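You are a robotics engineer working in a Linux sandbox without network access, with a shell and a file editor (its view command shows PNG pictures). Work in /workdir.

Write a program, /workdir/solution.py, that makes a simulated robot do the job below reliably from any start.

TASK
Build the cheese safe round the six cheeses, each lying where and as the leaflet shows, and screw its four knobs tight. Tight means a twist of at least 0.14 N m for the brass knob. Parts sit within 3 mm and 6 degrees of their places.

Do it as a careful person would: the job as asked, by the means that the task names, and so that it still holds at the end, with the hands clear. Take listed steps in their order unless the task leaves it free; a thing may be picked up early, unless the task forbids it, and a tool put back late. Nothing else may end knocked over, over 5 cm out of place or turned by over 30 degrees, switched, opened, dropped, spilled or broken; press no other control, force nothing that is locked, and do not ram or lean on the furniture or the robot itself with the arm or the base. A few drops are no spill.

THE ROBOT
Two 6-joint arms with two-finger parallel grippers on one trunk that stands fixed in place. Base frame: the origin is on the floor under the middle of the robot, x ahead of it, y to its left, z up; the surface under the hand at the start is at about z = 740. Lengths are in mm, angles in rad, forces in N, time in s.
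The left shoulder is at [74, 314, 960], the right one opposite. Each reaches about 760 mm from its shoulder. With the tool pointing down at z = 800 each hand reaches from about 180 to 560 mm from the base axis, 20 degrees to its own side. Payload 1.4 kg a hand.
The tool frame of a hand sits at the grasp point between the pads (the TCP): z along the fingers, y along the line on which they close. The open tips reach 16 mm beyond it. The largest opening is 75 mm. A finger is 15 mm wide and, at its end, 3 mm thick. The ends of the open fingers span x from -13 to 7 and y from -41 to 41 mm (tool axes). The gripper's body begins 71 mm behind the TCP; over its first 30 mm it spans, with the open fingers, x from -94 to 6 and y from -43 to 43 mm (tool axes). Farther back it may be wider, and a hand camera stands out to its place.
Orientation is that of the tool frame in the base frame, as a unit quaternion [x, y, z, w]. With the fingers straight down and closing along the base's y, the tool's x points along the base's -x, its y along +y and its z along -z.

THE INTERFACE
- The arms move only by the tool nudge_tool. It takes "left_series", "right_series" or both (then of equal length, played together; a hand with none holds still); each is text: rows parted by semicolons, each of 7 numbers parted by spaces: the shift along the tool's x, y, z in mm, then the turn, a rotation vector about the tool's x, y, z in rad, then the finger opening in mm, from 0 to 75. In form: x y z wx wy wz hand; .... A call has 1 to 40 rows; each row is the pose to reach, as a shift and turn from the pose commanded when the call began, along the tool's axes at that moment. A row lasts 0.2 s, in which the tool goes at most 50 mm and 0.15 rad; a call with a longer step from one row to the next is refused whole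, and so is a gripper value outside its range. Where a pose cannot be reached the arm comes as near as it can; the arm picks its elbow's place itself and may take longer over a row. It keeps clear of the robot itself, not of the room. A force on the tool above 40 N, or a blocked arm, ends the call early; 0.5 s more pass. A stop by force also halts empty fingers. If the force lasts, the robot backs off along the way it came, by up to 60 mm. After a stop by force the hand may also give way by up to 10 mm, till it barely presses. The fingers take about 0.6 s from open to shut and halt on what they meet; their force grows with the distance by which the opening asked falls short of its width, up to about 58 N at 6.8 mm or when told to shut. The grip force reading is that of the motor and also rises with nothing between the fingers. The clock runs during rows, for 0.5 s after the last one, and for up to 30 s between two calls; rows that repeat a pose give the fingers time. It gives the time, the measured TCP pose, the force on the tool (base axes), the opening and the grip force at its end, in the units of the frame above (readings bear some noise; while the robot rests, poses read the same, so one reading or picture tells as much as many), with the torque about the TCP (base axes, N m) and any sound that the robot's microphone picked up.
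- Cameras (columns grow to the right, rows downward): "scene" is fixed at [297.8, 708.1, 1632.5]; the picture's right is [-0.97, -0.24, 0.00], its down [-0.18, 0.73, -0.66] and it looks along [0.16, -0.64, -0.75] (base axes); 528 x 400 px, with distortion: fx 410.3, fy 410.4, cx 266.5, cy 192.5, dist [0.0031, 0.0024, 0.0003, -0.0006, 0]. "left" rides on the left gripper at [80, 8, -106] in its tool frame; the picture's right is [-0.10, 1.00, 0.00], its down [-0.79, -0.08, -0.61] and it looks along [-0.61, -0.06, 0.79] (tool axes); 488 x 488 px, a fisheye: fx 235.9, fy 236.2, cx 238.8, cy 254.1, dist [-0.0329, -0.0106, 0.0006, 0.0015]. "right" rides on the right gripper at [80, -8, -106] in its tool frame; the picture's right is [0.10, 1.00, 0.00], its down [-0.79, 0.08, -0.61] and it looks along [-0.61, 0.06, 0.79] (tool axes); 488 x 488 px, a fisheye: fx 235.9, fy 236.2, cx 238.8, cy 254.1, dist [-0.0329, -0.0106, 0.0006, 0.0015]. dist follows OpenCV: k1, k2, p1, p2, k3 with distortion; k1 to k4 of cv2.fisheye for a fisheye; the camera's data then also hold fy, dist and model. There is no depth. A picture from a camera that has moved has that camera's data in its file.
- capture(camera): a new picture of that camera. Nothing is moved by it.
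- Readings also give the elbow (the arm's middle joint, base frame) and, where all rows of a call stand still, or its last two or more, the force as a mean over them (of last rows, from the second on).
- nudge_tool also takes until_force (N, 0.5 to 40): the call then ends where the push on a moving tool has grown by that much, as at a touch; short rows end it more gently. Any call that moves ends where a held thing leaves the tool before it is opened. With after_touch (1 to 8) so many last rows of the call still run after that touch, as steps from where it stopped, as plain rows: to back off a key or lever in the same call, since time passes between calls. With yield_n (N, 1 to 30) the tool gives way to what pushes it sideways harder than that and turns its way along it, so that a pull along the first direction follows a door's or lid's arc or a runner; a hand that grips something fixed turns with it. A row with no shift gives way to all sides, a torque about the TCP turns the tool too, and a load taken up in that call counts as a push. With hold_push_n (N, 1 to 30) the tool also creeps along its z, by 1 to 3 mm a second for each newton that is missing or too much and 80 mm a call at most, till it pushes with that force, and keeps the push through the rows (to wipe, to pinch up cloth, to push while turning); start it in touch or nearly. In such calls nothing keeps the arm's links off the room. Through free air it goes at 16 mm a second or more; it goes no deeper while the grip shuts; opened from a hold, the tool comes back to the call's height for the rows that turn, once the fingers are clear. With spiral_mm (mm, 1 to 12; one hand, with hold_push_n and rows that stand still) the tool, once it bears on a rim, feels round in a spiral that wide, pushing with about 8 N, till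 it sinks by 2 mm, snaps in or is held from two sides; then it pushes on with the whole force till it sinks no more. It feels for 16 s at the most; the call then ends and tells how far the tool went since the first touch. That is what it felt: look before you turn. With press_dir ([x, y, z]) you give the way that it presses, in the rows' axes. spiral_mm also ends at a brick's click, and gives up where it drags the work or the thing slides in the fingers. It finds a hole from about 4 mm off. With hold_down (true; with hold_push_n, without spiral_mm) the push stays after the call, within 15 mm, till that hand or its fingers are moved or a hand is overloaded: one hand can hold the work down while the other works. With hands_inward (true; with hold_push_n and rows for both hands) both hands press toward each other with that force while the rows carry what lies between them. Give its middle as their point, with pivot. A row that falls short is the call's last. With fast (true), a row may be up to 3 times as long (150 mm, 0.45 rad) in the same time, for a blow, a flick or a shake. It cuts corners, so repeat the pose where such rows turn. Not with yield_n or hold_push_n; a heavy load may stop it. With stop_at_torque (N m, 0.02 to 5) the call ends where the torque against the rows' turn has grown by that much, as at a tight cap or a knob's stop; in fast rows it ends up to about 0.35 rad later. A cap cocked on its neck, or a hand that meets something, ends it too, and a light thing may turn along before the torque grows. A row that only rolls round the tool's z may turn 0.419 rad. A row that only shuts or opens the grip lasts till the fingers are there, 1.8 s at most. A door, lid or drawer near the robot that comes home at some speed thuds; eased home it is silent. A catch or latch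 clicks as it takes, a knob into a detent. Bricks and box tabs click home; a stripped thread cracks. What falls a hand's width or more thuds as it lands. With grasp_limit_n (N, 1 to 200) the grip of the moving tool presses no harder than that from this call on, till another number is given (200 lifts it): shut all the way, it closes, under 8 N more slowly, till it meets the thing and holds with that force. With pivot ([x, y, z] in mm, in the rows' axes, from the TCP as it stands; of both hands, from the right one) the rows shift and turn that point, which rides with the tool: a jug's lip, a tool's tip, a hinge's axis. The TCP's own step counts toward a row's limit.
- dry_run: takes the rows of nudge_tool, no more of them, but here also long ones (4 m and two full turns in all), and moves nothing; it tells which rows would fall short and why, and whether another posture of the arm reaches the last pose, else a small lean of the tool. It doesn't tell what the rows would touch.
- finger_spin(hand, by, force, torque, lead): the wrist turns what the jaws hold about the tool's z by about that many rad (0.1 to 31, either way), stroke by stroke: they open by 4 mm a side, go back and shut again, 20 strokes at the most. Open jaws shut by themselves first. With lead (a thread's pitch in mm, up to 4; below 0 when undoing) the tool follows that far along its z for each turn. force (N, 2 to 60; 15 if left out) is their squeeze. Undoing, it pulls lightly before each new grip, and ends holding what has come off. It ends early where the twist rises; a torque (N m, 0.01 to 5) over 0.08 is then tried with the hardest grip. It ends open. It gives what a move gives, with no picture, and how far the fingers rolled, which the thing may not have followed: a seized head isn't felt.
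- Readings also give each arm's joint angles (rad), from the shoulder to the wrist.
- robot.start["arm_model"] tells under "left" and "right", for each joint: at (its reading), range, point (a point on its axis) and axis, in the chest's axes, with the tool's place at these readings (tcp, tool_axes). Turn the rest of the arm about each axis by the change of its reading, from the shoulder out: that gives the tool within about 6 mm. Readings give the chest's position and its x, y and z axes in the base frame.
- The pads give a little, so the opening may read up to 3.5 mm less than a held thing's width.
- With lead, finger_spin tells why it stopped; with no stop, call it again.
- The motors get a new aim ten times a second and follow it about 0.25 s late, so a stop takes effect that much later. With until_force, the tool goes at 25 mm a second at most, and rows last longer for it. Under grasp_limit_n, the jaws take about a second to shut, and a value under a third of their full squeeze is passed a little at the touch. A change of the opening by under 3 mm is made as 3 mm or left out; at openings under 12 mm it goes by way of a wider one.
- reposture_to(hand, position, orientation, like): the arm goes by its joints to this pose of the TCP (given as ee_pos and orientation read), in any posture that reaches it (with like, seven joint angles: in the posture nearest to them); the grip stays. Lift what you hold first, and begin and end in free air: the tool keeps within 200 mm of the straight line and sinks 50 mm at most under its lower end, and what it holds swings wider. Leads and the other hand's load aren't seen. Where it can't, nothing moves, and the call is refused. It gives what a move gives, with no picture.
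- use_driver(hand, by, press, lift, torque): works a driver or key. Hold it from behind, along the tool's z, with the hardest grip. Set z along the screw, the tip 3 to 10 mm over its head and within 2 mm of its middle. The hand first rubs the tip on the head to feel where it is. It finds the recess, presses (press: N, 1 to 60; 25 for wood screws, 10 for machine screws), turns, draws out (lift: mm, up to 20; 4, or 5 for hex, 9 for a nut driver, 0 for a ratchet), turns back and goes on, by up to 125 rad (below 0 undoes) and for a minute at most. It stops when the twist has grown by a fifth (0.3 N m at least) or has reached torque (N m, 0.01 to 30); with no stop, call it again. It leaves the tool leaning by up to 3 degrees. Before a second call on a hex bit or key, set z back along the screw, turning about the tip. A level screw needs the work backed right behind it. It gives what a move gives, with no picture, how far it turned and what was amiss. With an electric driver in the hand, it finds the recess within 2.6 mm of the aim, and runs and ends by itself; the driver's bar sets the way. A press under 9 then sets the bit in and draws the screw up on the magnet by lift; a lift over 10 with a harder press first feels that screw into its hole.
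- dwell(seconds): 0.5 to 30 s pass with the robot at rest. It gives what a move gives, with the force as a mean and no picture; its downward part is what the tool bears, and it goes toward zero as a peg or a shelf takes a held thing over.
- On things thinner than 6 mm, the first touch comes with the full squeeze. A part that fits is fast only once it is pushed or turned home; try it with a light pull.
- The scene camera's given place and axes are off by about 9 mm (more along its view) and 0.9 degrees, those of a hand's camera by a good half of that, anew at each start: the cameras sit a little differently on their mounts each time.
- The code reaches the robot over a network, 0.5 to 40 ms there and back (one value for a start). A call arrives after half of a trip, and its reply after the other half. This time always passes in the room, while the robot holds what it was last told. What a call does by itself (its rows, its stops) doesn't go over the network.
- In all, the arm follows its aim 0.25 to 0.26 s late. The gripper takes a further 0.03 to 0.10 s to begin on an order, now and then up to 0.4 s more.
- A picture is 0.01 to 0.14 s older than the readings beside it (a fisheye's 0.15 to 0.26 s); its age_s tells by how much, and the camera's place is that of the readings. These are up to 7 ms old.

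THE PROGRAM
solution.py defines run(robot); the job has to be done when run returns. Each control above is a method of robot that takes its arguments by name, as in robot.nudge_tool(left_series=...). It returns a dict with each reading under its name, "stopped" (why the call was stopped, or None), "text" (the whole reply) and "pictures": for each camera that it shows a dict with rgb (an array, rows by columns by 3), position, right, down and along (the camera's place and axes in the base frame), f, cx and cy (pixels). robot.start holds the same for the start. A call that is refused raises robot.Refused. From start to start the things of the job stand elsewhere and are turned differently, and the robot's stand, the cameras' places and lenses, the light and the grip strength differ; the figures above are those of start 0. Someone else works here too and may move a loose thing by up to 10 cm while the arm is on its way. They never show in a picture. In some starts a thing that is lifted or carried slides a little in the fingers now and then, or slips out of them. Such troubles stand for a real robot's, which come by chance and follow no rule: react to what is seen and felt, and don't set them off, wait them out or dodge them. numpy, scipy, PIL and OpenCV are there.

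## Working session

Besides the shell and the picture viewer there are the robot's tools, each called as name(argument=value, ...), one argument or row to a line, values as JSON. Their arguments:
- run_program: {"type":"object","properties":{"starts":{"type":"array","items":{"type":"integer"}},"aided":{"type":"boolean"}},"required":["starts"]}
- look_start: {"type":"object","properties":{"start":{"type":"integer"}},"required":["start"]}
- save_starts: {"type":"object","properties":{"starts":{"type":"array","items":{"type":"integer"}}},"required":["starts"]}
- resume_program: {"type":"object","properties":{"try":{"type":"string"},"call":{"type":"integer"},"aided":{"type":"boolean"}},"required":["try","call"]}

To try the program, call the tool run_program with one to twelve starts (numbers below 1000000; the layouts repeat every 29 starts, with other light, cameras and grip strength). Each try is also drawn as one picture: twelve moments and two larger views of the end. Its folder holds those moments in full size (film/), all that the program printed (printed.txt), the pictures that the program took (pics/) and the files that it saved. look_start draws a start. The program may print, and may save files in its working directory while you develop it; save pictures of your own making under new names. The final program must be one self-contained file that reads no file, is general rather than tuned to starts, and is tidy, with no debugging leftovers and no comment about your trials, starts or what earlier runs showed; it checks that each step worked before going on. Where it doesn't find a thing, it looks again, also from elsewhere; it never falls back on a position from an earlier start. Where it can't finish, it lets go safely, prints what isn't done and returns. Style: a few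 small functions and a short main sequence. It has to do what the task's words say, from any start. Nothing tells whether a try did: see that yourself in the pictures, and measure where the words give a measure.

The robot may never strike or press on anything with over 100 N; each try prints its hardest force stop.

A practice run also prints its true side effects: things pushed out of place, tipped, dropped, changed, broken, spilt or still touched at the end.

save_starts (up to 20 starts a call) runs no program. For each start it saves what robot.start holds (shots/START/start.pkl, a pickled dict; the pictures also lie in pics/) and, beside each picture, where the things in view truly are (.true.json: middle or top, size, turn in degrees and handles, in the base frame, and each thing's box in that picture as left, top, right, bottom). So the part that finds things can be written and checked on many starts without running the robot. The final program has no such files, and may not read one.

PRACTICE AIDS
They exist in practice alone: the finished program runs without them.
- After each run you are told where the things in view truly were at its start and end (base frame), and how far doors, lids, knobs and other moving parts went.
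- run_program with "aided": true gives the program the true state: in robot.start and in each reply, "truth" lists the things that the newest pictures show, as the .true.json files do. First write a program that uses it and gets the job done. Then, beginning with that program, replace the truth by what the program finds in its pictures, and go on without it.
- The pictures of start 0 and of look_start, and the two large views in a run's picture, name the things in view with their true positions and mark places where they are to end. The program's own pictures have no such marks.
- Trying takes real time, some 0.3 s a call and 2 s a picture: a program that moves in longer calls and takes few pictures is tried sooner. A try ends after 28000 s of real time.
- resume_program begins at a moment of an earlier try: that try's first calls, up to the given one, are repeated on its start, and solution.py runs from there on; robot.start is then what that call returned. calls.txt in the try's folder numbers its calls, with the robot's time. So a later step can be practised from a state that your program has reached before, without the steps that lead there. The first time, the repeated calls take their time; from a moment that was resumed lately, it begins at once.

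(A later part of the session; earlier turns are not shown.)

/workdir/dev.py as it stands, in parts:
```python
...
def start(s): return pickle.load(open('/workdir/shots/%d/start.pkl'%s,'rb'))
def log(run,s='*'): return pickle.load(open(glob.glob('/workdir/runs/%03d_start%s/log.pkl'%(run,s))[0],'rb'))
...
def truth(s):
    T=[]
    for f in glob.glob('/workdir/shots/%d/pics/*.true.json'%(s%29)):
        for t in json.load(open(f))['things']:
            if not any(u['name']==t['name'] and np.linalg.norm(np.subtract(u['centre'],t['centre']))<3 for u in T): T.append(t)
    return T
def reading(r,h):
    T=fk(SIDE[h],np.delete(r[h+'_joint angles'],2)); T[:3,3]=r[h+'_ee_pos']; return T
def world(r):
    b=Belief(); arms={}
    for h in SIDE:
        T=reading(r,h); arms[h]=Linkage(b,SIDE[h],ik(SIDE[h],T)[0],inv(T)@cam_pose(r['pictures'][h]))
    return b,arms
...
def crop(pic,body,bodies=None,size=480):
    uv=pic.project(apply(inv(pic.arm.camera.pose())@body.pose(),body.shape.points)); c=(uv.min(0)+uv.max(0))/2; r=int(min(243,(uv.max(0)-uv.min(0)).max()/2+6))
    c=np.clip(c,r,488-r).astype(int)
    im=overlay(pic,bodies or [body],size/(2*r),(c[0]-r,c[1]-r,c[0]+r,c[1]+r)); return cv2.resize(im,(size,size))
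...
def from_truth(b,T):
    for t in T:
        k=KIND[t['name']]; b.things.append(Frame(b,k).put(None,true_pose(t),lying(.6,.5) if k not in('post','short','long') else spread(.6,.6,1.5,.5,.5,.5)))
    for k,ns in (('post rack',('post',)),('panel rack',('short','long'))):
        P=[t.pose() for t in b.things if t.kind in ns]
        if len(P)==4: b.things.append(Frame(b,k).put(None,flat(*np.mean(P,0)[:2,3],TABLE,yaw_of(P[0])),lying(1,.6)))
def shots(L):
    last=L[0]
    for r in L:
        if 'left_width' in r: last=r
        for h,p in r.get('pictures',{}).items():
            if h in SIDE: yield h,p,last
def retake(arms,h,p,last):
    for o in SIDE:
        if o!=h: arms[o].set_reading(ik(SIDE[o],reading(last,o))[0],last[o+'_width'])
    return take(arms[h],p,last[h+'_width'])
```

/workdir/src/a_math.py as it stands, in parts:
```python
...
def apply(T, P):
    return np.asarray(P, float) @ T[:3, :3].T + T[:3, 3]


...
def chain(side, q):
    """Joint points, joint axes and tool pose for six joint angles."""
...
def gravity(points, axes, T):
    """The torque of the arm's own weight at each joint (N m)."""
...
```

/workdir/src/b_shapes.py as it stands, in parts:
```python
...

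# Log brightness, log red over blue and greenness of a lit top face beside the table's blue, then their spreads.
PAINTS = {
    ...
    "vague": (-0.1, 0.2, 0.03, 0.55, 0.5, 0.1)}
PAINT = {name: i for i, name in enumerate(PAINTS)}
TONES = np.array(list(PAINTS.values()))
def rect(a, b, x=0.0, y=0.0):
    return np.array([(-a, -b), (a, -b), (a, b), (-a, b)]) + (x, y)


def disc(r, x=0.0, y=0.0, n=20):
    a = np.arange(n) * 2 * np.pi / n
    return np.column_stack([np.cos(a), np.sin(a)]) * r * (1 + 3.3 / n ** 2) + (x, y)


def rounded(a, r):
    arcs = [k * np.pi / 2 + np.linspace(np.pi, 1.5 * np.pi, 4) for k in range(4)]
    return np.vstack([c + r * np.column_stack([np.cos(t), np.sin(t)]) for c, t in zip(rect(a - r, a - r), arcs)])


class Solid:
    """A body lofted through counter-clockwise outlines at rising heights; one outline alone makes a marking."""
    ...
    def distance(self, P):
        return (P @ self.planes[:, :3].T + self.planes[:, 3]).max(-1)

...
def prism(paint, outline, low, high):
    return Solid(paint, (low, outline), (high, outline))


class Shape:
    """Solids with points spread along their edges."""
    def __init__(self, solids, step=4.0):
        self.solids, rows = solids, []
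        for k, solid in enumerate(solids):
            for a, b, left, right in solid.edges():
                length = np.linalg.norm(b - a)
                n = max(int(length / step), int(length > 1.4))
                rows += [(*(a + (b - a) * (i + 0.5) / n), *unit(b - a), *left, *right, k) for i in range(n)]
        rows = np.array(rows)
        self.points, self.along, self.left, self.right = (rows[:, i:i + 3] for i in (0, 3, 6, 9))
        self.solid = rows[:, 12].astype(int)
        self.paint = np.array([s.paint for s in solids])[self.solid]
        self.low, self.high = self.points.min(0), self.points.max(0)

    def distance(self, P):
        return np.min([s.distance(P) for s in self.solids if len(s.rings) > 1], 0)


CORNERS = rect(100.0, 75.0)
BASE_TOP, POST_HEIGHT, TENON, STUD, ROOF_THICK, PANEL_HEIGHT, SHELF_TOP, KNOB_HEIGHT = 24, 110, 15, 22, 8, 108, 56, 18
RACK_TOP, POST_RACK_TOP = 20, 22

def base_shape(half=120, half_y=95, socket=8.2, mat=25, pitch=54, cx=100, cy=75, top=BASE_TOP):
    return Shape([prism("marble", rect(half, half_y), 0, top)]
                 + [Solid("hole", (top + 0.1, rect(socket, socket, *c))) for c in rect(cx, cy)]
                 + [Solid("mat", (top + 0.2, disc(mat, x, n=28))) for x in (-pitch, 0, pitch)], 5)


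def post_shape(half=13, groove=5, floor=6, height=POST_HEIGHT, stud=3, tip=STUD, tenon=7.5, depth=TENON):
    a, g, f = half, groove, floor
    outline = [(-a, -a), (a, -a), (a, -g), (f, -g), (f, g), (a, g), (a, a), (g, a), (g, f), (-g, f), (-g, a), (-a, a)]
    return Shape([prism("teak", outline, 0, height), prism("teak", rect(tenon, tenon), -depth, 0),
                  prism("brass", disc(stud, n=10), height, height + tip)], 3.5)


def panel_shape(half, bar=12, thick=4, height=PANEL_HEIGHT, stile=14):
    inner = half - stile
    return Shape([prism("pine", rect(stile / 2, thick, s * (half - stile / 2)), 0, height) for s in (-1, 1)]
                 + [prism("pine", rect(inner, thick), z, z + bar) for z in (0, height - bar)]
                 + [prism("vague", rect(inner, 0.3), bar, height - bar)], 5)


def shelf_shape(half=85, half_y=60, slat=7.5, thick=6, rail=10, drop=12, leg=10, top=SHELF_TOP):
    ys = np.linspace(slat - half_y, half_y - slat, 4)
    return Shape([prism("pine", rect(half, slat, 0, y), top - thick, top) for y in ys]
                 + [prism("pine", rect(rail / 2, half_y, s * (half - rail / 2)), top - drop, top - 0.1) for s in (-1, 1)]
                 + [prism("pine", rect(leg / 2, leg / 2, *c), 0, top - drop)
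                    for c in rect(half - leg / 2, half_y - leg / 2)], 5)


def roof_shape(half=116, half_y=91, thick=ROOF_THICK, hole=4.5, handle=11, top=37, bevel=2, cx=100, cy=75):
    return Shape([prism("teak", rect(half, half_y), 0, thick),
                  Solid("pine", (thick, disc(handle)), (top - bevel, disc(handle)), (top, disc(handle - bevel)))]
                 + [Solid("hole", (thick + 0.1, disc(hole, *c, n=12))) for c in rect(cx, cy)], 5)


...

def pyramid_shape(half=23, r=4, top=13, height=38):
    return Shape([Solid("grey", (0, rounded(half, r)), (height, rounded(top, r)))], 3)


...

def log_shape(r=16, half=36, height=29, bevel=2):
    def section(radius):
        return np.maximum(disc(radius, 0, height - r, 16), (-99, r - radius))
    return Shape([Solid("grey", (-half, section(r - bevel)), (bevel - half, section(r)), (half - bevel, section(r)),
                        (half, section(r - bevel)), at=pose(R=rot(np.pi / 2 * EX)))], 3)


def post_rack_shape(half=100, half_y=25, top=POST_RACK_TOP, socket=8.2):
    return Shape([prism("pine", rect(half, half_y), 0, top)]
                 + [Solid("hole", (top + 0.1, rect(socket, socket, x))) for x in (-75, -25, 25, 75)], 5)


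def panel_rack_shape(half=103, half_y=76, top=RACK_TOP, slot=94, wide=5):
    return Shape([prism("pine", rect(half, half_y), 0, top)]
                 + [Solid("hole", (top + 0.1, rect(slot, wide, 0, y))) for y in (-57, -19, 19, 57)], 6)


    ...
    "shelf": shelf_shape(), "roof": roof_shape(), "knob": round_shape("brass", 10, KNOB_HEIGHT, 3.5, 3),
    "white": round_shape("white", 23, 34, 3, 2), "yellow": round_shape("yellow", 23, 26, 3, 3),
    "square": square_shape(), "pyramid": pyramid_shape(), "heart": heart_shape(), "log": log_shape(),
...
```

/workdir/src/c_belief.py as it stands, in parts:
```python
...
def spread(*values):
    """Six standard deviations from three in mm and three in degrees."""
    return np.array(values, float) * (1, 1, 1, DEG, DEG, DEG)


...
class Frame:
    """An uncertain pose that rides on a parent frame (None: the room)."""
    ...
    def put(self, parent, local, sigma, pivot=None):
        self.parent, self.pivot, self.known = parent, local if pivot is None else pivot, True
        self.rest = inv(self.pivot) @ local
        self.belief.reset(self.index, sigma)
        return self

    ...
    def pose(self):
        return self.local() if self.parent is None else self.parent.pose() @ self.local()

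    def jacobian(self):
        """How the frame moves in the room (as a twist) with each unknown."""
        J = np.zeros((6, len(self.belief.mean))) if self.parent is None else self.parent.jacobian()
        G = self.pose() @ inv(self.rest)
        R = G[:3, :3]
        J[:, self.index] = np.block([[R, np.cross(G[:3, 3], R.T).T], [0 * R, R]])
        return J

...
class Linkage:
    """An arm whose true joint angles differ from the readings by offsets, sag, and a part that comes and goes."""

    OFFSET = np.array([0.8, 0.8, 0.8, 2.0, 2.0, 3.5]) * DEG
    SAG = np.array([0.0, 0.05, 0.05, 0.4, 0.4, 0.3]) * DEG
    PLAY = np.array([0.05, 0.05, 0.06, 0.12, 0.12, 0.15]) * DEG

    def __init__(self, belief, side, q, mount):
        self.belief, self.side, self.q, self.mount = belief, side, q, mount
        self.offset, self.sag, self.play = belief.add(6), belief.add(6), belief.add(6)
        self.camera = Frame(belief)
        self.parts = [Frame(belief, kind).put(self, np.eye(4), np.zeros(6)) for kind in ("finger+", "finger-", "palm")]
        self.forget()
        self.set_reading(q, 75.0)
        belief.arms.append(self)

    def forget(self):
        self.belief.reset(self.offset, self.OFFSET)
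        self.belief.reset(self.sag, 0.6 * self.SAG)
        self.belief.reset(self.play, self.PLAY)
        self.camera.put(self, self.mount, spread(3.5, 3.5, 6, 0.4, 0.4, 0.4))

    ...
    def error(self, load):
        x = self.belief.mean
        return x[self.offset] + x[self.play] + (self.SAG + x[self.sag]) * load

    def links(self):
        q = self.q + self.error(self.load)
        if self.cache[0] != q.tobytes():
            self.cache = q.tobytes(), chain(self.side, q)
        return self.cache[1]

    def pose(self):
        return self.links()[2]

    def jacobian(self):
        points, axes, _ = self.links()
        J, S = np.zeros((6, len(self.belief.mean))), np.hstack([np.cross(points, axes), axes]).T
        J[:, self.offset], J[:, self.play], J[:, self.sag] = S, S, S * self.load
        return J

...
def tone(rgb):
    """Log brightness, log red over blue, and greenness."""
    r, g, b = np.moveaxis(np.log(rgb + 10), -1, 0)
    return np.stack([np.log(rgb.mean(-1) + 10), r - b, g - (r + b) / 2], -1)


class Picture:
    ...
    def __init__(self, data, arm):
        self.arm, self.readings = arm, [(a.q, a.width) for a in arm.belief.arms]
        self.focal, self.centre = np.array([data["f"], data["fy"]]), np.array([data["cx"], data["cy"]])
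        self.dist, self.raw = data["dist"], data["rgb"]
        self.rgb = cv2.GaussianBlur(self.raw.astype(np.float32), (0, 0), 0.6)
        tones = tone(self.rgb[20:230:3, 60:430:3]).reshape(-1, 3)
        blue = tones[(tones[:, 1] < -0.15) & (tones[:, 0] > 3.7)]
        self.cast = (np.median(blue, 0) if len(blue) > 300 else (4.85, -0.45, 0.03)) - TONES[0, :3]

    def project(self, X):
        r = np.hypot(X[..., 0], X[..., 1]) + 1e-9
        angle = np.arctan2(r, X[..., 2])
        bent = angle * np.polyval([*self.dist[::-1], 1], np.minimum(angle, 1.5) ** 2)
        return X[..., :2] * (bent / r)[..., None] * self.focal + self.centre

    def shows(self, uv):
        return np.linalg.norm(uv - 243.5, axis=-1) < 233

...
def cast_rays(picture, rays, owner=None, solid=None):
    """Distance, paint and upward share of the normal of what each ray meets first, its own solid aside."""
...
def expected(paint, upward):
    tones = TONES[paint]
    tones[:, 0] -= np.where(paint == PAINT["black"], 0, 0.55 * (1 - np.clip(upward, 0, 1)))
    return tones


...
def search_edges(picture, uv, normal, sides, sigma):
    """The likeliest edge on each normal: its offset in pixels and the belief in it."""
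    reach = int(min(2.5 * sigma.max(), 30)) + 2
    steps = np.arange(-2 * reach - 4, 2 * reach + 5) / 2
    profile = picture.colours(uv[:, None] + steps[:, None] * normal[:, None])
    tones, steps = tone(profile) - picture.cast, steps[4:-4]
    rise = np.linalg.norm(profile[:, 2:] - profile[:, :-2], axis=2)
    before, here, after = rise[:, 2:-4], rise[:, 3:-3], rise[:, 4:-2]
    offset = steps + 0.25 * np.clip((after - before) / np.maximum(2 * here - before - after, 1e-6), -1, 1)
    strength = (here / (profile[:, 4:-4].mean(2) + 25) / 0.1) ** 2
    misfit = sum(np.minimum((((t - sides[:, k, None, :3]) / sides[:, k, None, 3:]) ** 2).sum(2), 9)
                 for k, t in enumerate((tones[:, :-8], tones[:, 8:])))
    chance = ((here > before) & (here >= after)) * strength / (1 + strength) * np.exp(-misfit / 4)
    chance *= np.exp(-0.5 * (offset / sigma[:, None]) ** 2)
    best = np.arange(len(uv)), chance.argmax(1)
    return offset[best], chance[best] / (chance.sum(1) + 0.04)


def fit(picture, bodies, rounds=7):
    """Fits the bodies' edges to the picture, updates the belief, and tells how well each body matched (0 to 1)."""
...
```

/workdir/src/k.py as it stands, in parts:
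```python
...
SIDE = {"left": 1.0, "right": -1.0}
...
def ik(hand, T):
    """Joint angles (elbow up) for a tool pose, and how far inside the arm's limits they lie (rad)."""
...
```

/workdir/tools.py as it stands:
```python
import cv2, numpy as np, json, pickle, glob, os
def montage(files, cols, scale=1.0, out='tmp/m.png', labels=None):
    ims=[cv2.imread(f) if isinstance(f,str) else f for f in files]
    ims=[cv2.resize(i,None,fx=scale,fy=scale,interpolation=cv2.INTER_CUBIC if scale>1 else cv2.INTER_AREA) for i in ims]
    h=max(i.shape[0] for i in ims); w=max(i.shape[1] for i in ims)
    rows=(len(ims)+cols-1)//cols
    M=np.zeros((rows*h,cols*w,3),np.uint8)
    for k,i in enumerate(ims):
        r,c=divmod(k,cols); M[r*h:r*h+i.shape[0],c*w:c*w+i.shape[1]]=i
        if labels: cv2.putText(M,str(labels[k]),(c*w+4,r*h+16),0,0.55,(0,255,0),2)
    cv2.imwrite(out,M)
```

```bash
cd /workdir; export OMP_NUM_THREADS=1; python - <<'E'
s=open('/workdir/src/b_shapes.py').read()
s=s.replace('socket=8.2, mat=25, pitch=54','socket=8.5, mat=24.8, pitch=52.3').replace('groove=5, floor=6','groove=4.8, floor=7').replace('stile=14','stile=15')
s=s.replace('24, 110, 15, 22, 8, 108','24, 110, 15, 22, 10, 108')
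s=s.replace('slat=7.5, thick=6, rail=10, drop=12','slat=7, thick=12, rail=10, drop=12').replace('handle=11, top=37','handle=11.6, top=37')
s=s.replace('"white", 23, 34, 3, 2','"white", 23, 34, 4, 4').replace('"yellow", 23, 26, 3, 3','"yellow", 23, 26, 4, 4')
s=s.replace('half=100, half_y=25, top=POST_RACK_TOP, socket=8.2','half=100, half_y=28, top=POST_RACK_TOP, socket=8.5').replace('slot=94,','slot=94.6,')
s=s.replace('''def pyramid_shape(half=23, r=4, top=13, height=38):
    return Shape([Solid("grey", (0, rounded(half, r)), (height, rounded(top, r)))], 3)''','''def pyramid_shape(half=23, r=3, top=12, height=38, skirt=3):
    return Shape([Solid("grey", (0, rounded(half, r)), (skirt, rounded(half, r)), (height, rounded(top, r)))], 3)''')
s=s.replace('''        return np.maximum(disc(radius, 0, height - r, 16), (-99, r - radius))''','''        return np.clip(disc(radius, 0, mid, 14), (-99, r - radius), (99, height - r + radius))''').replace('height=29, bevel=2):','height=29, bevel=2, mid=14.5):')
open('/workdir/src/b_shapes.py','w').write(s)
s=open('/workdir/src/c_belief.py').read()
s=s.replace('''        self.camera = Frame(belief)
''','''        self.foot, self.camera = Frame(belief), Frame(belief)
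''').replace('''        self.camera.put(self, self.mount''','''        self.foot.put(None, np.eye(4), spread(1, 1, 1, 0.25, 0.4, 0), pose((60, 300 * self.side, 920)))
        self.camera.put(self, self.mount''')
s=s.replace('''        q = self.q + self.error(self.load)
        if self.cache[0] != q.tobytes():
            self.cache = q.tobytes(), chain(self.side, q)
''','''        if self.cache[0] != self.belief.mean.tobytes():
            F, (points, axes, T) = self.foot.pose(), chain(self.side, self.q + self.error(self.load))
            self.cache = self.belief.mean.tobytes(), (apply(F, points), axes @ F[:3, :3].T, F @ T)
''').replace("J, S = np.zeros((6, len(self.belief.mean))), np.hstack","J, S = self.foot.jacobian(), np.hstack")
s=s.replace('''        self.dist, self.raw = data["dist"], data["rgb"]
''','''        self.dist, self.raw, self.centre = data["dist"], data["rgb"], self.centre + (0.8, 0.6)
''')
s=s.replace('''    strength = (here''','''    offset -= 0.2 * np.tanh(2 * (tones[:, :-8, 0] - tones[:, 8:, 0]))
    strength = (here''')
s=s.replace("0.05, 0.05, 0.06, 0.12, 0.12, 0.15","0.06, 0.06, 0.08, 0.15, 0.15, 0.3")
open('/workdir/src/c_belief.py','w').write(s)
E
cat > z.py <<'E'
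from dev import *
def test(s,show=False):
    L=log(12,s); b,arms=world(L[0]); from_truth(b,truth(s)); inn=[]; ims=[]
    for t in b.things: b.cov[t.index,t.index]+=np.diag(spread(3,3,0,0,0,.5)**2)
    for k,(h,p,last) in enumerate(shots(L)):
        pic=retake(arms,h,p,last); a=arms[h]
        if k<2: fit(pic,a.parts[:2]); continue
        T0=a.pose(); sc=fit(pic,b.things+a.parts[:2],12 if k in (2,3,31,32) else 7); d=gap(T0,a.pose())
        if (k-2)%29>7: inn.append((d[0],d[1]/DEG,np.mean([v[0] for v in sc.values()])))
        for t in sc:
            d=np.linalg.norm(t.pose()[:3,3]-a.camera.pose()[:3,3])
            if sc[t][1]>40: ims.append((t.kind,d,crop(pic,t) if show and d<330 else None))
    print(s,np.median(inn,0),np.percentile(inn,90,axis=0))
    for h,a in arms.items(): print(' ',h,b.mean[a.offset]/DEG,((a.SAG+b.mean[a.sag])/DEG)[1:],b.mean[a.camera.index]/spread(1,1,1,1,1,1),b.mean[a.foot.index][:5]/spread(1,1,1,1,1,1)[:5])
    print('  ',np.array([np.r_[(t.pose()-t.pivot)[:3,3]] for t in b.things[::3]]).ravel())
    return ims
I=sum((test(s,True) for s in (8,17,19)),[])
o=[]
for k in 'log log pyramid pyramid heart white yellow shelf roof post post'.split()+['post rack']:
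    c=sorted([i for i in I if i[0]==k and i[2] is not None],key=lambda i:i[1]); 
    if c: o.append(c[0][2]); I=[i for i in I if i is not c[0]]
montage(o,4)
E
time python z.py
```

```text
8 [0.64 0.19 0.73] [1.61 0.28 0.75]
  left [-0.6   0.44 -0.13 -1.06 -0.8   5.09] [0.06 0.07 0.4  0.86 0.3 ] [-1.54  1.24  7.55 -0.32  0.22  0.12] [-2.42  2.56  3.88  0.   -0.95]
  right [ 0.23  0.06  0.06 -1.31  0.56 -0.48] [0.05 0.06 0.27 0.75 0.3 ] [-0.38 -1.69  8.24  0.21  0.47 -0.24] [-1.59 -1.45  2.15  0.29 -0.69]
   [ 2.67 -0.82 -0.02  1.56  0.05  1.03  1.75  0.87  0.17  1.01 -2.33 -0.45  2.34 -1.44  0.95  0.82 -0.61 -1.8 ]
17 [0.74 0.14 0.65] [1.22 0.27 0.73]
  left [ 0.69  0.14 -0.22  0.13  2.23 -1.57] [0.05 0.05 0.54 0.73 0.3 ] [ -5.78  -2.8  -13.33  -0.01   0.06   0.01] [ 0.73 -1.28  0.59 -0.04 -0.81]
  right [ 0.69  0.8   0.04 -0.8   1.89  4.44] [0.05 0.06 0.32 0.75 0.3 ] [-3.92  0.1   0.97 -0.54 -0.08 -0.46] [-1.4  -1.23  1.25  0.2  -1.4 ]
   [ 1.09  1.1   0.44  0.55  1.29  0.41  0.94  2.42  0.38  0.64  0.57 -0.6   1.68  0.03  0.87  1.15  2.07 -1.56]
19 [0.77 0.18 0.73] [1.33 0.3  0.77]
  left [-0.72  0.4  -0.66  1.7  -1.69  0.53] [0.06 0.06 0.49 0.6  0.3 ] [-4.84 -3.45  4.74 -0.22  0.79  0.24] [ 2.26  1.27  0.83 -0.01 -0.88]
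  right [ 0.02  0.39 -0.69  1.3   0.04 -4.38] [0.05 0.05 0.29 0.7  0.3 ] [ 3.29 -2.22  9.24  0.04 -0.04 -0.18] [ 2.28  0.65  1.67  0.23 -0.34]
   [-1.24 -0.79  0.17 -2.81 -0.56  1.27 -2.03 -0.01  0.56 -1.5  -2.8  -0.41 -2.05 -2.3   0.86 -2.53 -0.72 -2.05]
real	0m52.983s
user	0m49.998s
sys	0m1.838s
```

View /workdir/tmp/m.png

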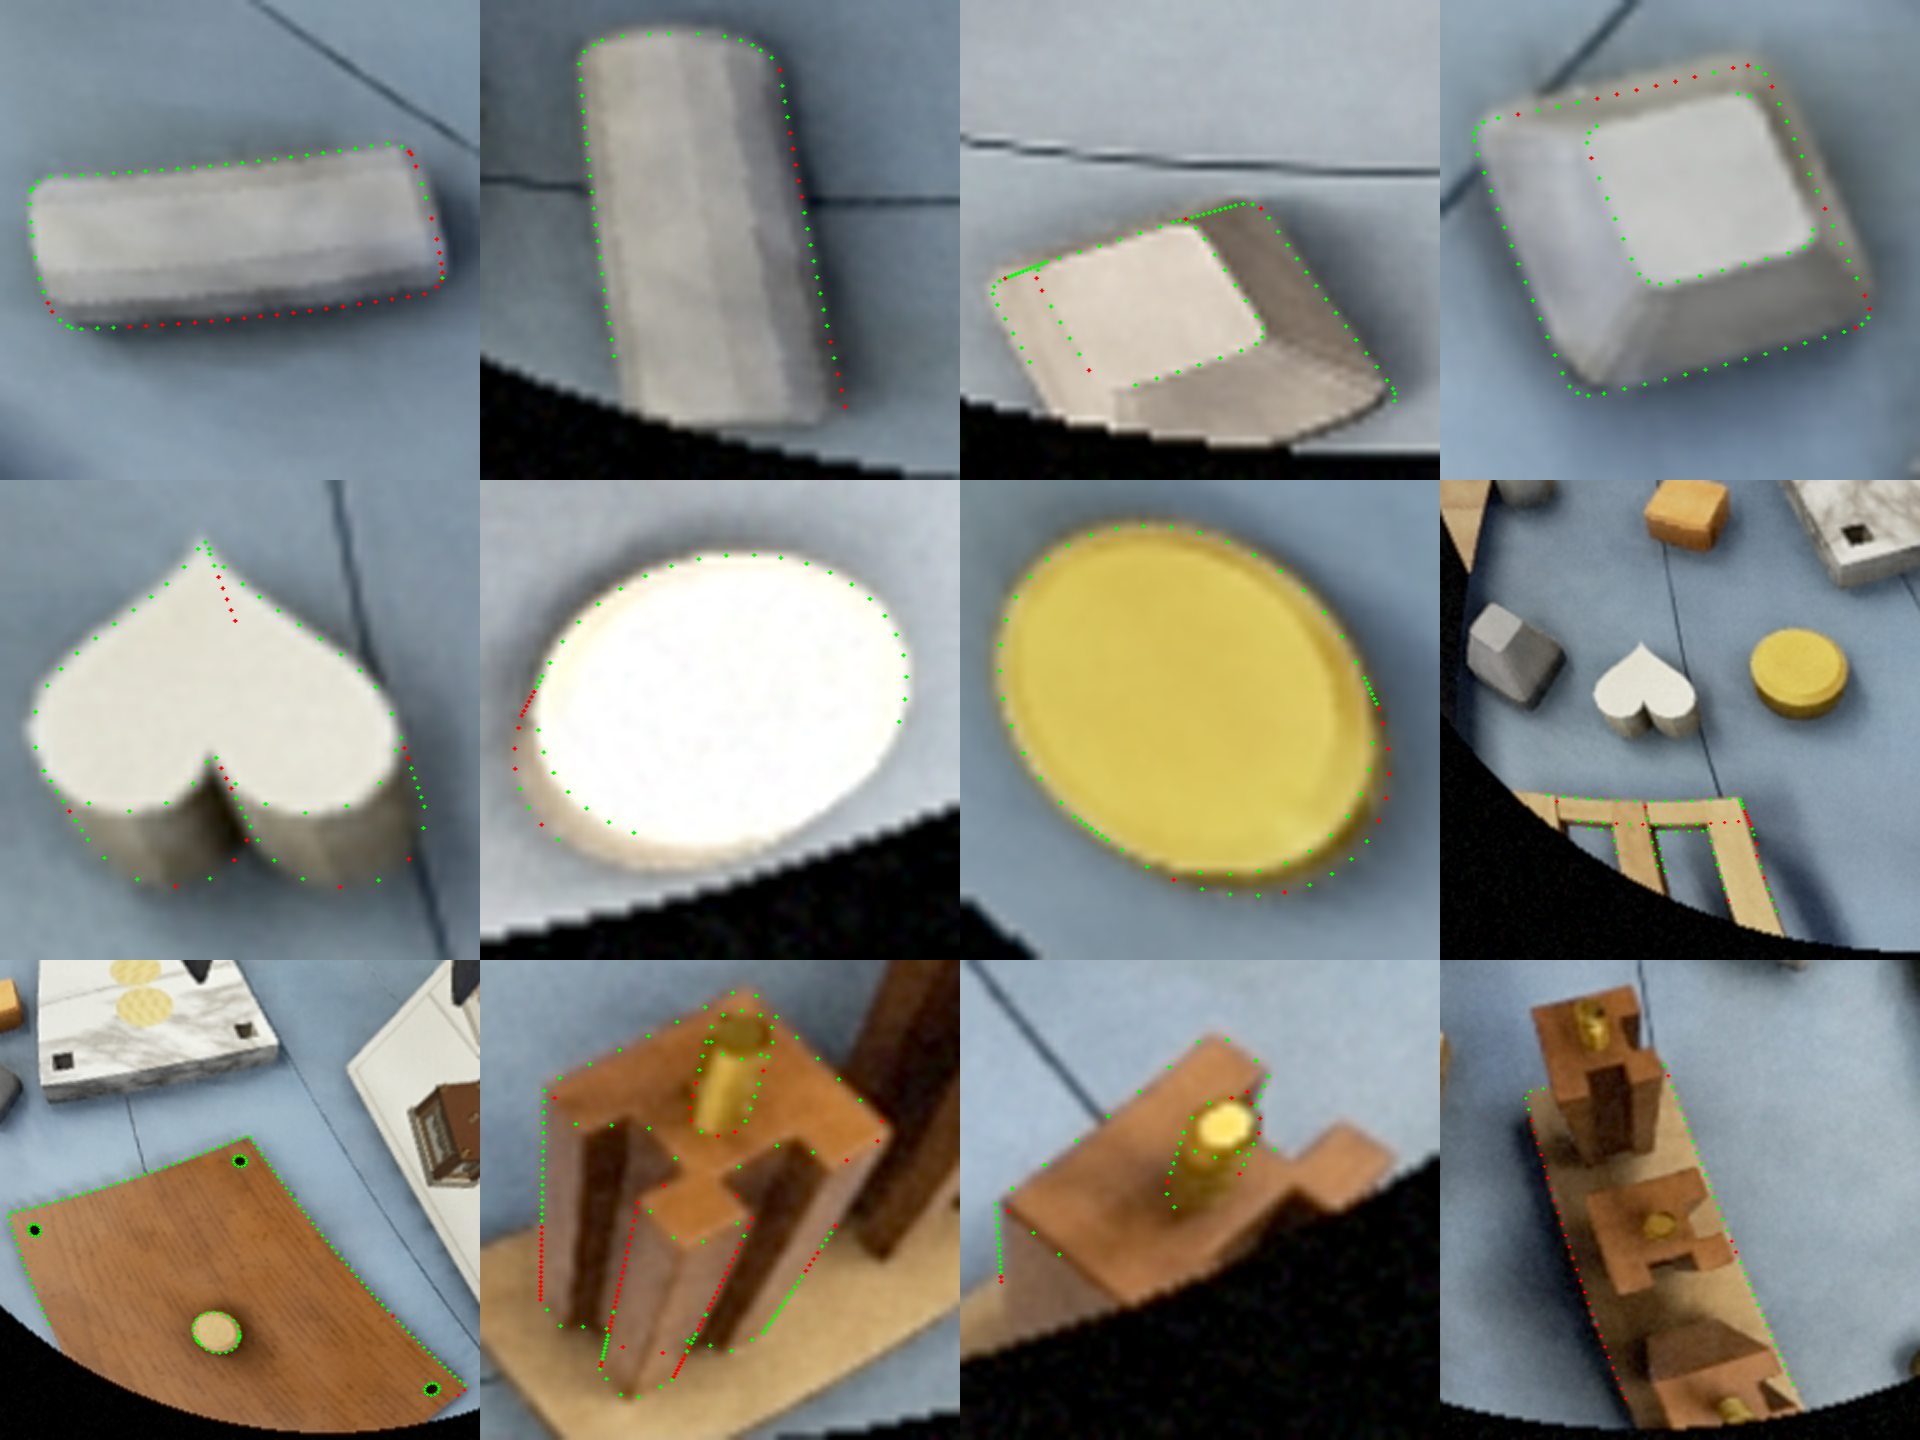

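```bash
cd /workdir; export OMP_NUM_THREADS=1; python - <<'E'
s=open('/workdir/src/b_shapes.py').read()
s=s.replace('''        rows = np.array(rows)
''','''        rows = np.array(rows)
        for k, solid in enumerate(solids):
            aside = 0.4 * (rows[:, 6:9] - rows[:, 9:12])
            seam = np.minimum(solid.distance(rows[:, :3] + aside), solid.distance(rows[:, :3] - aside)) < 0
            same = [j != k and solids[j].paint == solid.paint for j in rows[:, 12].astype(int)]
            rows = rows[~(seam & same)]
''')
a=s.index("    outline = [(-a, -a), (a, -a), (a, -g)"); b=s.index('def panel_shape')
s=s[:a]+'''    blocks = ((-a, -a, f, f), (f, -a, a, -g), (-a, f, -g, a), (g, g, a, a))
    return Shape([prism("teak", [(x, y), (X, y), (X, Y), (x, Y)], 0, height) for x, y, X, Y in blocks]
                 + [prism("teak", rect(tenon, tenon), -depth, 0), prism("brass", disc(stud, n=10), height, height + tip)], 3.5)


'''+s[b:]
s=s.replace("top - drop, top - 0.1)","top - drop, top)")
open('/workdir/src/b_shapes.py','w').write(s)
s=open('/workdir/src/c_belief.py').read()
s=s.replace("spread(1, 1, 1, 0.25, 0.4, 0)","spread(2, 2, 2, 0.4, 0.8, 0)")
open('/workdir/src/c_belief.py','w').write(s)
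E
cat >> dev.py <<'E'
def pixel_rays(pic,uv):
    d=(uv-pic.centre)/pic.focal; r=np.linalg.norm(d,axis=-1)+1e-9; t=r.copy()
    for _ in range(6): t=r/np.polyval([*pic.dist[::-1],1],t*t)
    return np.concatenate([d*(np.sin(t)/r)[...,None],np.cos(t)[...,None]],-1)
def paint_samples(pic):
    uv=np.stack(np.meshgrid(np.arange(0,488,2.),np.arange(0,340,2.)),-1); C=pic.arm.camera.pose()
    R=pixel_rays(pic,uv).reshape(-1,3)@C[:3,:3].T; d,p,u=cast_rays(pic,R); X=C[:3,3]+R*d[:,None]
    code=(p*3+np.where(u>.9,0,np.where(abs(u)<.35,1,2))).reshape(uv.shape[:2]).astype(np.uint8); k=np.ones((3,3),np.uint8)
    ok=((cv2.erode(code,k)==cv2.dilate(code,k))&pic.shows(uv)).ravel()&(d<600)&((p!=0)|((X[:,0]>330)&(X[:,0]<700)&(X[:,1]>-550)&(X[:,1]<450)))
    return code.ravel()[ok],tone(pic.rgb[:340:2,::2]).reshape(-1,3)[ok]
E
cat > z.py <<'E'
from dev import *
A=[]
for s in range(29):
    r=start(s); b,arms=world(r); from_truth(b,truth(s))
    for h in SIDE:
        pic=retake(arms,h,r['pictures'][h],r); a=arms[h]; fit(pic,a.parts[:2]); sc=fit(pic,b.things+a.parts[:2],12)
        m=np.mean([v[0] for x,v in sc.items() if x in b.things] or [0])
        if m>.6: A.append((pic.cast,*paint_samples(pic)))
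        else: print('skip',s,h,m)
pickle.dump(A,open('tmp/paint.pkl','wb'))
print('cast',np.mean([a[0] for a in A],0),np.std([a[0] for a in A],0))
for n,i in PAINT.items():
    for f in (0,1):
        X=[(t[c==i*3+f],cast) for cast,c,t in A if (c==i*3+f).sum()>3]
        if not X: continue
        o=''
        for use in (0,1):
            Y=np.vstack([t[np.random.randint(len(t),size=50)]-cast*use for t,cast in X]); q=np.percentile(Y,[5,50,95],axis=0); o+=' | %s %s %s'%(q[1],q[0]-q[1],q[2]-q[1])
        print('%-7s'%n,'ts'[f],len(X),o)
E
time python z.py
```

```text
skip 0 right 0.5905305208377354
skip 25 left 0.3190111617021536
cast [ 4.94  0.17 -0.01] [0.12 0.09 0.02]
table   t 56  | [ 4.87 -0.25  0.02] [-0.45 -0.16 -0.03] [0.29 0.19 0.03] | [-0.07 -0.46  0.03] [-0.44 -0.07 -0.02] [0.3  0.4  0.02]
marble  t 41  | [5.38 0.09 0.02] [-0.24 -0.1  -0.02] [0.18 0.13 0.02] | [ 0.45 -0.09  0.03] [-0.23 -0.08 -0.02] [0.17 0.27 0.02]
marble  s 42  | [4.75 0.14 0.02] [-0.4  -0.19 -0.04] [0.33 0.13 0.03] | [-0.17 -0.06  0.04] [-0.44 -0.08 -0.02] [0.31 0.31 0.02]
mat     t 37  | [5.2  0.68 0.21] [-0.15 -0.18 -0.04] [0.17 0.18 0.04] | [0.26 0.49 0.23] [-0.11 -0.13 -0.04] [0.13 0.29 0.03]
hole    t 20  | [4.09 0.33 0.05] [-0.91 -0.24 -0.07] [0.55 1.02 0.16] | [-0.79  0.12  0.06] [-0.84 -0.15 -0.03] [0.4  1.01 0.16]
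pine    t 56  | [4.84 0.75 0.11] [-0.66 -0.21 -0.05] [0.4  0.21 0.04] | [-0.09  0.57  0.12] [-0.63 -0.16 -0.03] [0.36 0.32 0.04]
pine    s 55  | [4.2  0.89 0.12] [-0.66 -0.3  -0.06] [0.53 0.46 0.08] | [-0.78  0.71  0.13] [-0.57 -0.25 -0.05] [0.58 0.51 0.08]
teak    t 42  | [4.32 1.31 0.08] [-0.36 -0.33 -0.07] [0.27 0.32 0.09] | [-0.62  1.11  0.09] [-0.34 -0.26 -0.07] [0.29 0.37 0.09]
teak    s 55  | [ 3.58  1.21 -0.02] [-0.8  -0.5  -0.26] [0.59 0.4  0.14] | [-1.33  1.04 -0.01] [-0.84 -0.49 -0.26] [0.54 0.42 0.14]
brass   s 5  | [4.9  1.3  0.36] [-0.4  -0.38 -0.07] [0.23 0.41 0.1 ] | [-0.03  1.06  0.37] [-0.43 -0.34 -0.07] [0.27 0.42 0.1 ]
white   t 47  | [5.47 0.11 0.03] [-0.12 -0.11 -0.03] [0.11 0.09 0.02] | [ 0.51 -0.08  0.04] [-0.13 -0.1  -0.03] [0.17 0.2  0.02]
white   s 44  | [4.65 0.22 0.05] [-0.49 -0.26 -0.04] [0.43 0.19 0.04] | [-0.29  0.03  0.07] [-0.5  -0.18 -0.03] [0.37 0.33 0.03]
yellow  t 35  | [5.09 1.15 0.4 ] [-0.2  -0.17 -0.06] [0.17 0.23 0.04] | [0.18 1.   0.4 ] [-0.2  -0.22 -0.04] [0.19 0.19 0.03]
yellow  s 22  | [3.95 1.36 0.37] [-0.38 -0.49 -0.11] [0.39 0.32 0.1 ] | [-0.94  1.15  0.38] [-0.51 -0.37 -0.12] [0.3  0.35 0.11]
grey    t 45  | [5.13 0.08 0.01] [-0.25 -0.13 -0.03] [0.25 0.11 0.02] | [ 0.22 -0.12  0.02] [-0.21 -0.06 -0.01] [0.16 0.28 0.01]
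grey    s 43  | [4.79 0.11 0.01] [-0.46 -0.18 -0.03] [0.37 0.12 0.03] | [-0.13 -0.1   0.03] [-0.54 -0.08 -0.02] [0.33 0.32 0.02]
black   s 56  | [3.6  0.21 0.02] [-0.59 -0.24 -0.05] [0.45 0.21 0.05] | [-1.34  0.01  0.03] [-0.5  -0.15 -0.04] [0.4  0.37 0.04]
vague   t 22  | [4.17 0.13 0.01] [-1.1  -0.22 -0.06] [0.43 0.17 0.03] | [-0.76 -0.1   0.02] [-1.07 -0.12 -0.03] [0.5  0.38 0.03]
vague   s 56  | [3.79 0.18 0.02] [-0.88 -0.2  -0.05] [1.19 0.23 0.05] | [-1.14 -0.02  0.03] [-0.85 -0.12 -0.04] [1.19 0.37 0.04]
real	0m35.917s
user	0m34.815s
sys	0m0.386s
```

```bash
cd /workdir; export OMP_NUM_THREADS=1; python - <<'E'
s=open('/workdir/src/b_shapes.py').read()
a=s.index("# Log brightness"); b=s.index('PAINT = {')
s=s[:a]+'''# The tone of a top face (log brightness, log red over blue, greenness), then how much each of these varies.
PAINTS = {
    "table": (4.75, -0.25, 0.02, 0.45, 0.12, 0.04), "marble": (5.33, 0.1, 0.02, 0.3, 0.11, 0.04),
    "mat": (5.15, 0.68, 0.21, 0.3, 0.2, 0.07), "hole": (3.9, 0.35, 0.05, 0.6, 0.4, 0.1),
    "pine": (4.85, 0.8, 0.11, 0.42, 0.25, 0.06), "teak": (4.3, 1.2, 0.03, 0.42, 0.33, 0.12),
    "brass": (4.4, 1.2, 0.33, 0.7, 0.4, 0.15), "white": (5.45, 0.13, 0.03, 0.3, 0.13, 0.04),
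    "yellow": (5.0, 1.2, 0.39, 0.35, 0.28, 0.08), "orange": (5.05, 1.05, 0.2, 0.35, 0.28, 0.07),
    "grey": (5.15, 0.09, 0.01, 0.3, 0.11, 0.04), "black": (3.6, 0.2, 0.02, 0.4, 0.2, 0.05),
    "vague": (4.7, 0.2, 0.04, 0.6, 0.5, 0.1)}
'''+s[b:]
open('/workdir/src/b_shapes.py','w').write(s)
s=open('/workdir/src/c_belief.py').read()
a=s.index("        blue = tones"); b=s.index('    def project')
s=s[:a]+'''        arm.tints.append(np.percentile(tones[tones[:, 0] >= np.median(tones[:, 0]), 1], 20))
        self.cast = np.array([0, np.median(arm.tints) + 0.29, 0])

'''+s[b:]
s=s.replace("        self.belief, self.side, self.q, self.mount = belief, side, q, mount\n","        self.belief, self.side, self.q, self.mount, self.tints = belief, side, q, mount, []\n")
s=s.replace("0.55 * (1 - np.clip","0.7 * (1 - np.clip")
open('/workdir/src/c_belief.py','w').write(s)
E
cat > z.py <<'E'
from dev import *
A=[]
for s in (8,17,19):
    L=log(12,s); b,arms=world(L[0]); from_truth(b,truth(s))
    for t in b.things: b.cov[t.index,t.index]+=np.diag(spread(3,3,0,0,0,.5)**2)
    for k,(h,p,last) in enumerate(shots(L)):
        pic=retake(arms,h,p,last); a=arms[h]
        if k<2: fit(pic,a.parts[:2]); continue
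        if (k-2)%29>9: continue
        sc=fit(pic,b.things+a.parts[:2],12 if k in (2,3,31,32) else 7); c,t=paint_samples(pic)
        print(s,h,'%.2f %.2f'%(a.tints[-1],pic.cast[1]),*[np.median(t[c==PAINT[n]*3],0) if (c==PAINT[n]*3).any() else '' for n in ('table','marble','grey','pine')],'%.2f %.2f'%(np.mean([v[0] for v in sc.values()]),np.mean([v[0] for x,v in sc.items() if x.kind=='post'] or [0])))
E
time python z.py | awk 'NR%2==0'
```

```text
8 left -0.27 0.04 [ 4.96 -0.24  0.03] [5.5  0.06 0.02] [5.16 0.02 0.  ] [4.88 0.75 0.11] 0.75 0.67
8 left -0.30 0.02 [ 4.91 -0.3   0.02] [5.46 0.05 0.01] [5.21 0.02 0.  ] [4.89 0.72 0.1 ] 0.77 0.69
8 left -0.29 0.02 [ 4.89 -0.29  0.02] [5.47 0.06 0.01] [5.13 0.01 0.  ] [4.87 0.66 0.09] 0.76 0.00
8 left -0.24 0.02 [ 4.92 -0.24  0.03] [5.54 0.05 0.01]  [5.12 0.78 0.17] 0.74 0.00
8 left -0.23 0.02 [ 5.09 -0.23  0.03] [5.57 0.02 0.01]  [4.96 0.73 0.12] 0.75 0.67
8 right -0.28 0.01 [ 4.95 -0.28  0.03] [5.35 0.05 0.02]  [4.81 0.67 0.11] 0.77 0.00
8 right -0.29 0.01 [ 4.95 -0.3   0.03] [5.45 0.04 0.02] [5.25 0.01 0.01] [4.73 0.71 0.1 ] 0.80 0.87
8 right -0.28 0.01 [ 4.97 -0.28  0.03] [5.41 0.05 0.02]  [4.62 0.72 0.12] 0.76 0.00
8 right -0.29 0.01 [ 4.95 -0.29  0.03] [5.45 0.04 0.02] [5.28 0.01 0.01] [4.86 0.69 0.11] 0.77 0.84
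8 right -0.29 -0.00 [ 4.86 -0.3   0.03] [5.33 0.04 0.02] [5.07 0.01 0.01] [4.71 0.74 0.11] 0.76 0.69
17 left -0.11 0.19 [ 5.15 -0.1   0.01] [5.52 0.12 0.03] [5.28 0.18 0.01] [5.16 0.76 0.12] 0.75 0.70
17 left -0.11 0.19 [ 5.12 -0.11  0.01] [5.55 0.07 0.02] [5.22 0.22 0.01] [5.21 0.76 0.13] 0.72 0.00
17 left -0.11 0.19 [ 5.1  -0.11  0.01] [5.56 0.04 0.02] [5.2  0.21 0.01] [5.23 0.74 0.12] 0.74 0.78
17 left -0.10 0.19 [ 5.22 -0.1   0.01] [5.55 0.07 0.03] [5.54 0.1  0.03] [5.3  0.7  0.12] 0.68 0.72
17 left -0.08 0.19 [ 5.08 -0.09  0.01] [5.48 0.13 0.02]  [5.09 0.75 0.12] 0.76 0.64
17 right -0.14 0.17 [ 4.93 -0.12  0.01] [5.44 0.13 0.02]  [5.19 0.68 0.15] 0.73 0.00
17 right -0.14 0.15 [ 4.92 -0.13  0.01] [5.46 0.13 0.02] [5.2  0.17 0.02] [5.16 0.74 0.16] 0.79 0.00
17 right -0.09 0.17 [ 5.05 -0.1   0.01] [5.47 0.14 0.02] [5.29 0.14 0.01] [4.91 0.81 0.1 ] 0.79 0.89
17 right -0.06 0.18 [ 4.96 -0.08  0.01] [5.4  0.14 0.02] [5.13 0.19 0.02] [4.93 0.73 0.11] 0.69 0.52
17 right -0.08 0.20 [ 5.1  -0.09  0.01] [5.55 0.08 0.03] [5.28 0.19 0.02] [5.34 0.57 0.12] 0.69 0.62
19 left -0.20 0.09 [ 4.94 -0.18  0.01] [5.46 0.15 0.  ] [ 5.18  0.14 -0.01] [4.91 0.82 0.09] 0.74 0.70
19 left -0.23 0.09 [ 4.75 -0.23 -0.  ] [5.41 0.16 0.  ] [ 5.18  0.14 -0.  ] [4.88 0.8  0.08] 0.76 0.67
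19 left -0.22 0.08 [ 4.75 -0.23 -0.  ] [5.43 0.15 0.  ] [ 5.14  0.15 -0.  ] [4.88 0.82 0.09] 0.77 0.74
19 left -0.19 0.08 [ 4.87 -0.2   0.  ] [5.43 0.16 0.  ] [ 5.2   0.15 -0.  ] [4.92 0.8  0.09] 0.73 0.60
19 left -0.16 0.09 [ 4.94 -0.17  0.01] [ 5.47  0.14 -0.  ] [ 5.15  0.15 -0.01] [4.92 0.81 0.09] 0.73 0.65
19 right -0.31 -0.01 [ 4.87 -0.29  0.02] [5.3  0.08 0.02]  [5.09 0.59 0.13] 0.74 0.00
19 right -0.31 -0.01 [ 4.93 -0.3   0.02] [5.32 0.09 0.02] [5.15 0.06 0.02] [5.1  0.65 0.13] 0.76 0.00
19 right -0.27 -0.01 [ 4.73 -0.29  0.02] [5.3  0.07 0.02] [4.92 0.06 0.01] [4.53 0.72 0.1 ] 0.68 0.45
19 right -0.23 -0.01 [ 4.79 -0.25  0.02] [5.35 0.07 0.02] [5.1  0.05 0.01] [4.71 0.7  0.1 ] 0.67 0.52
19 right -0.26 0.01 [ 4.95 -0.26  0.02] [5.36 0.07 0.02] [5.   0.05 0.01] [4.83 0.64 0.1 ] 0.67 0.40
real	0m14.833s
user	0m14.594s
sys	0m0.228s
```

```bash
cd /workdir; export OMP_NUM_THREADS=1; cat > z.py <<'E'
from dev import *
for s in (8,17,19):
  L=log(12,s)
  for h in SIDE:
    E=[];prev=None
    for r in L:
        if r.get('hand')==h and h+'_ee_pos' in r:
            qc=ik(SIDE[h],r['cmd'])[0]; q=ik(SIDE[h],reading(r,h))[0]
            if prev is not None and np.abs(qc-q).max()<.05: E.append((qc-q,np.clip((qc-prev)/.03,-1,1),gravity(*chain(SIDE[h],q))))
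            prev=qc
    e,d,t=np.array(E).transpose(1,0,2); o=''
    for j in range(6):
        A=np.column_stack([np.ones(len(e)),d[:,j],t[:,j]*(j>0)]); x=np.linalg.lstsq(A,e[:,j]*1e3,rcond=None)[0]; o+=' |%5.1f%5.1f%5.1f r%4.1f'%(*x,np.std(e[:,j]*1e3-A@x))
    print(s,h[0],o)
E
python z.py
```

```text
8 l  |  0.6  0.4  0.0 r 1.5 |  0.4  2.1  0.2 r 2.7 | 16.6  2.2 -4.0 r 4.2 |  1.0  1.3 -0.8 r 3.7 |  0.2  2.6 -0.7 r 2.1 |  0.9  2.0 86.5 r 2.7
8 r  |  0.3 -0.1  0.0 r 1.8 |  7.3  1.3 -0.9 r 3.2 |-37.8  0.2  7.5 r 6.1 |  3.0  1.3 -4.5 r 4.2 |  1.6  2.5 -2.3 r 2.2 |  1.4  3.0-248.4 r 2.7
17 l  |  0.5  0.1  0.0 r 1.5 |  0.7  1.0  0.1 r 3.1 | -4.3  1.2  0.4 r 3.4 |  1.4  0.9 -1.2 r 2.7 | -1.1  3.2  4.7 r 2.2 |  0.9  2.4-217.3 r 2.3
17 r  |  0.5  0.3  0.0 r 1.3 | -0.6  1.6  0.2 r 2.6 |-16.1  2.0  3.1 r 3.6 |  0.3  2.1 -1.2 r 2.9 |  1.2  2.3 -7.0 r 2.2 | -0.8  2.7-293.0 r 2.3
19 l  |  2.3  0.1  0.0 r 2.7 | -5.6  2.4  1.0 r 3.6 |  7.5  0.2 -2.1 r 7.5 |  0.3  3.4  6.1 r 5.6 |  1.4  3.3 -0.4 r 1.9 |  2.0  1.8194.8 r 3.6
19 r  | -1.1  0.2  0.0 r 2.2 |  2.4  1.6 -0.6 r 2.5 | 14.1  0.9 -2.5 r 5.2 | -1.5  2.4 -0.7 r 5.0 | -1.8  3.3 -6.0 r 2.2 | -0.3  2.2125.4 r 3.3
```

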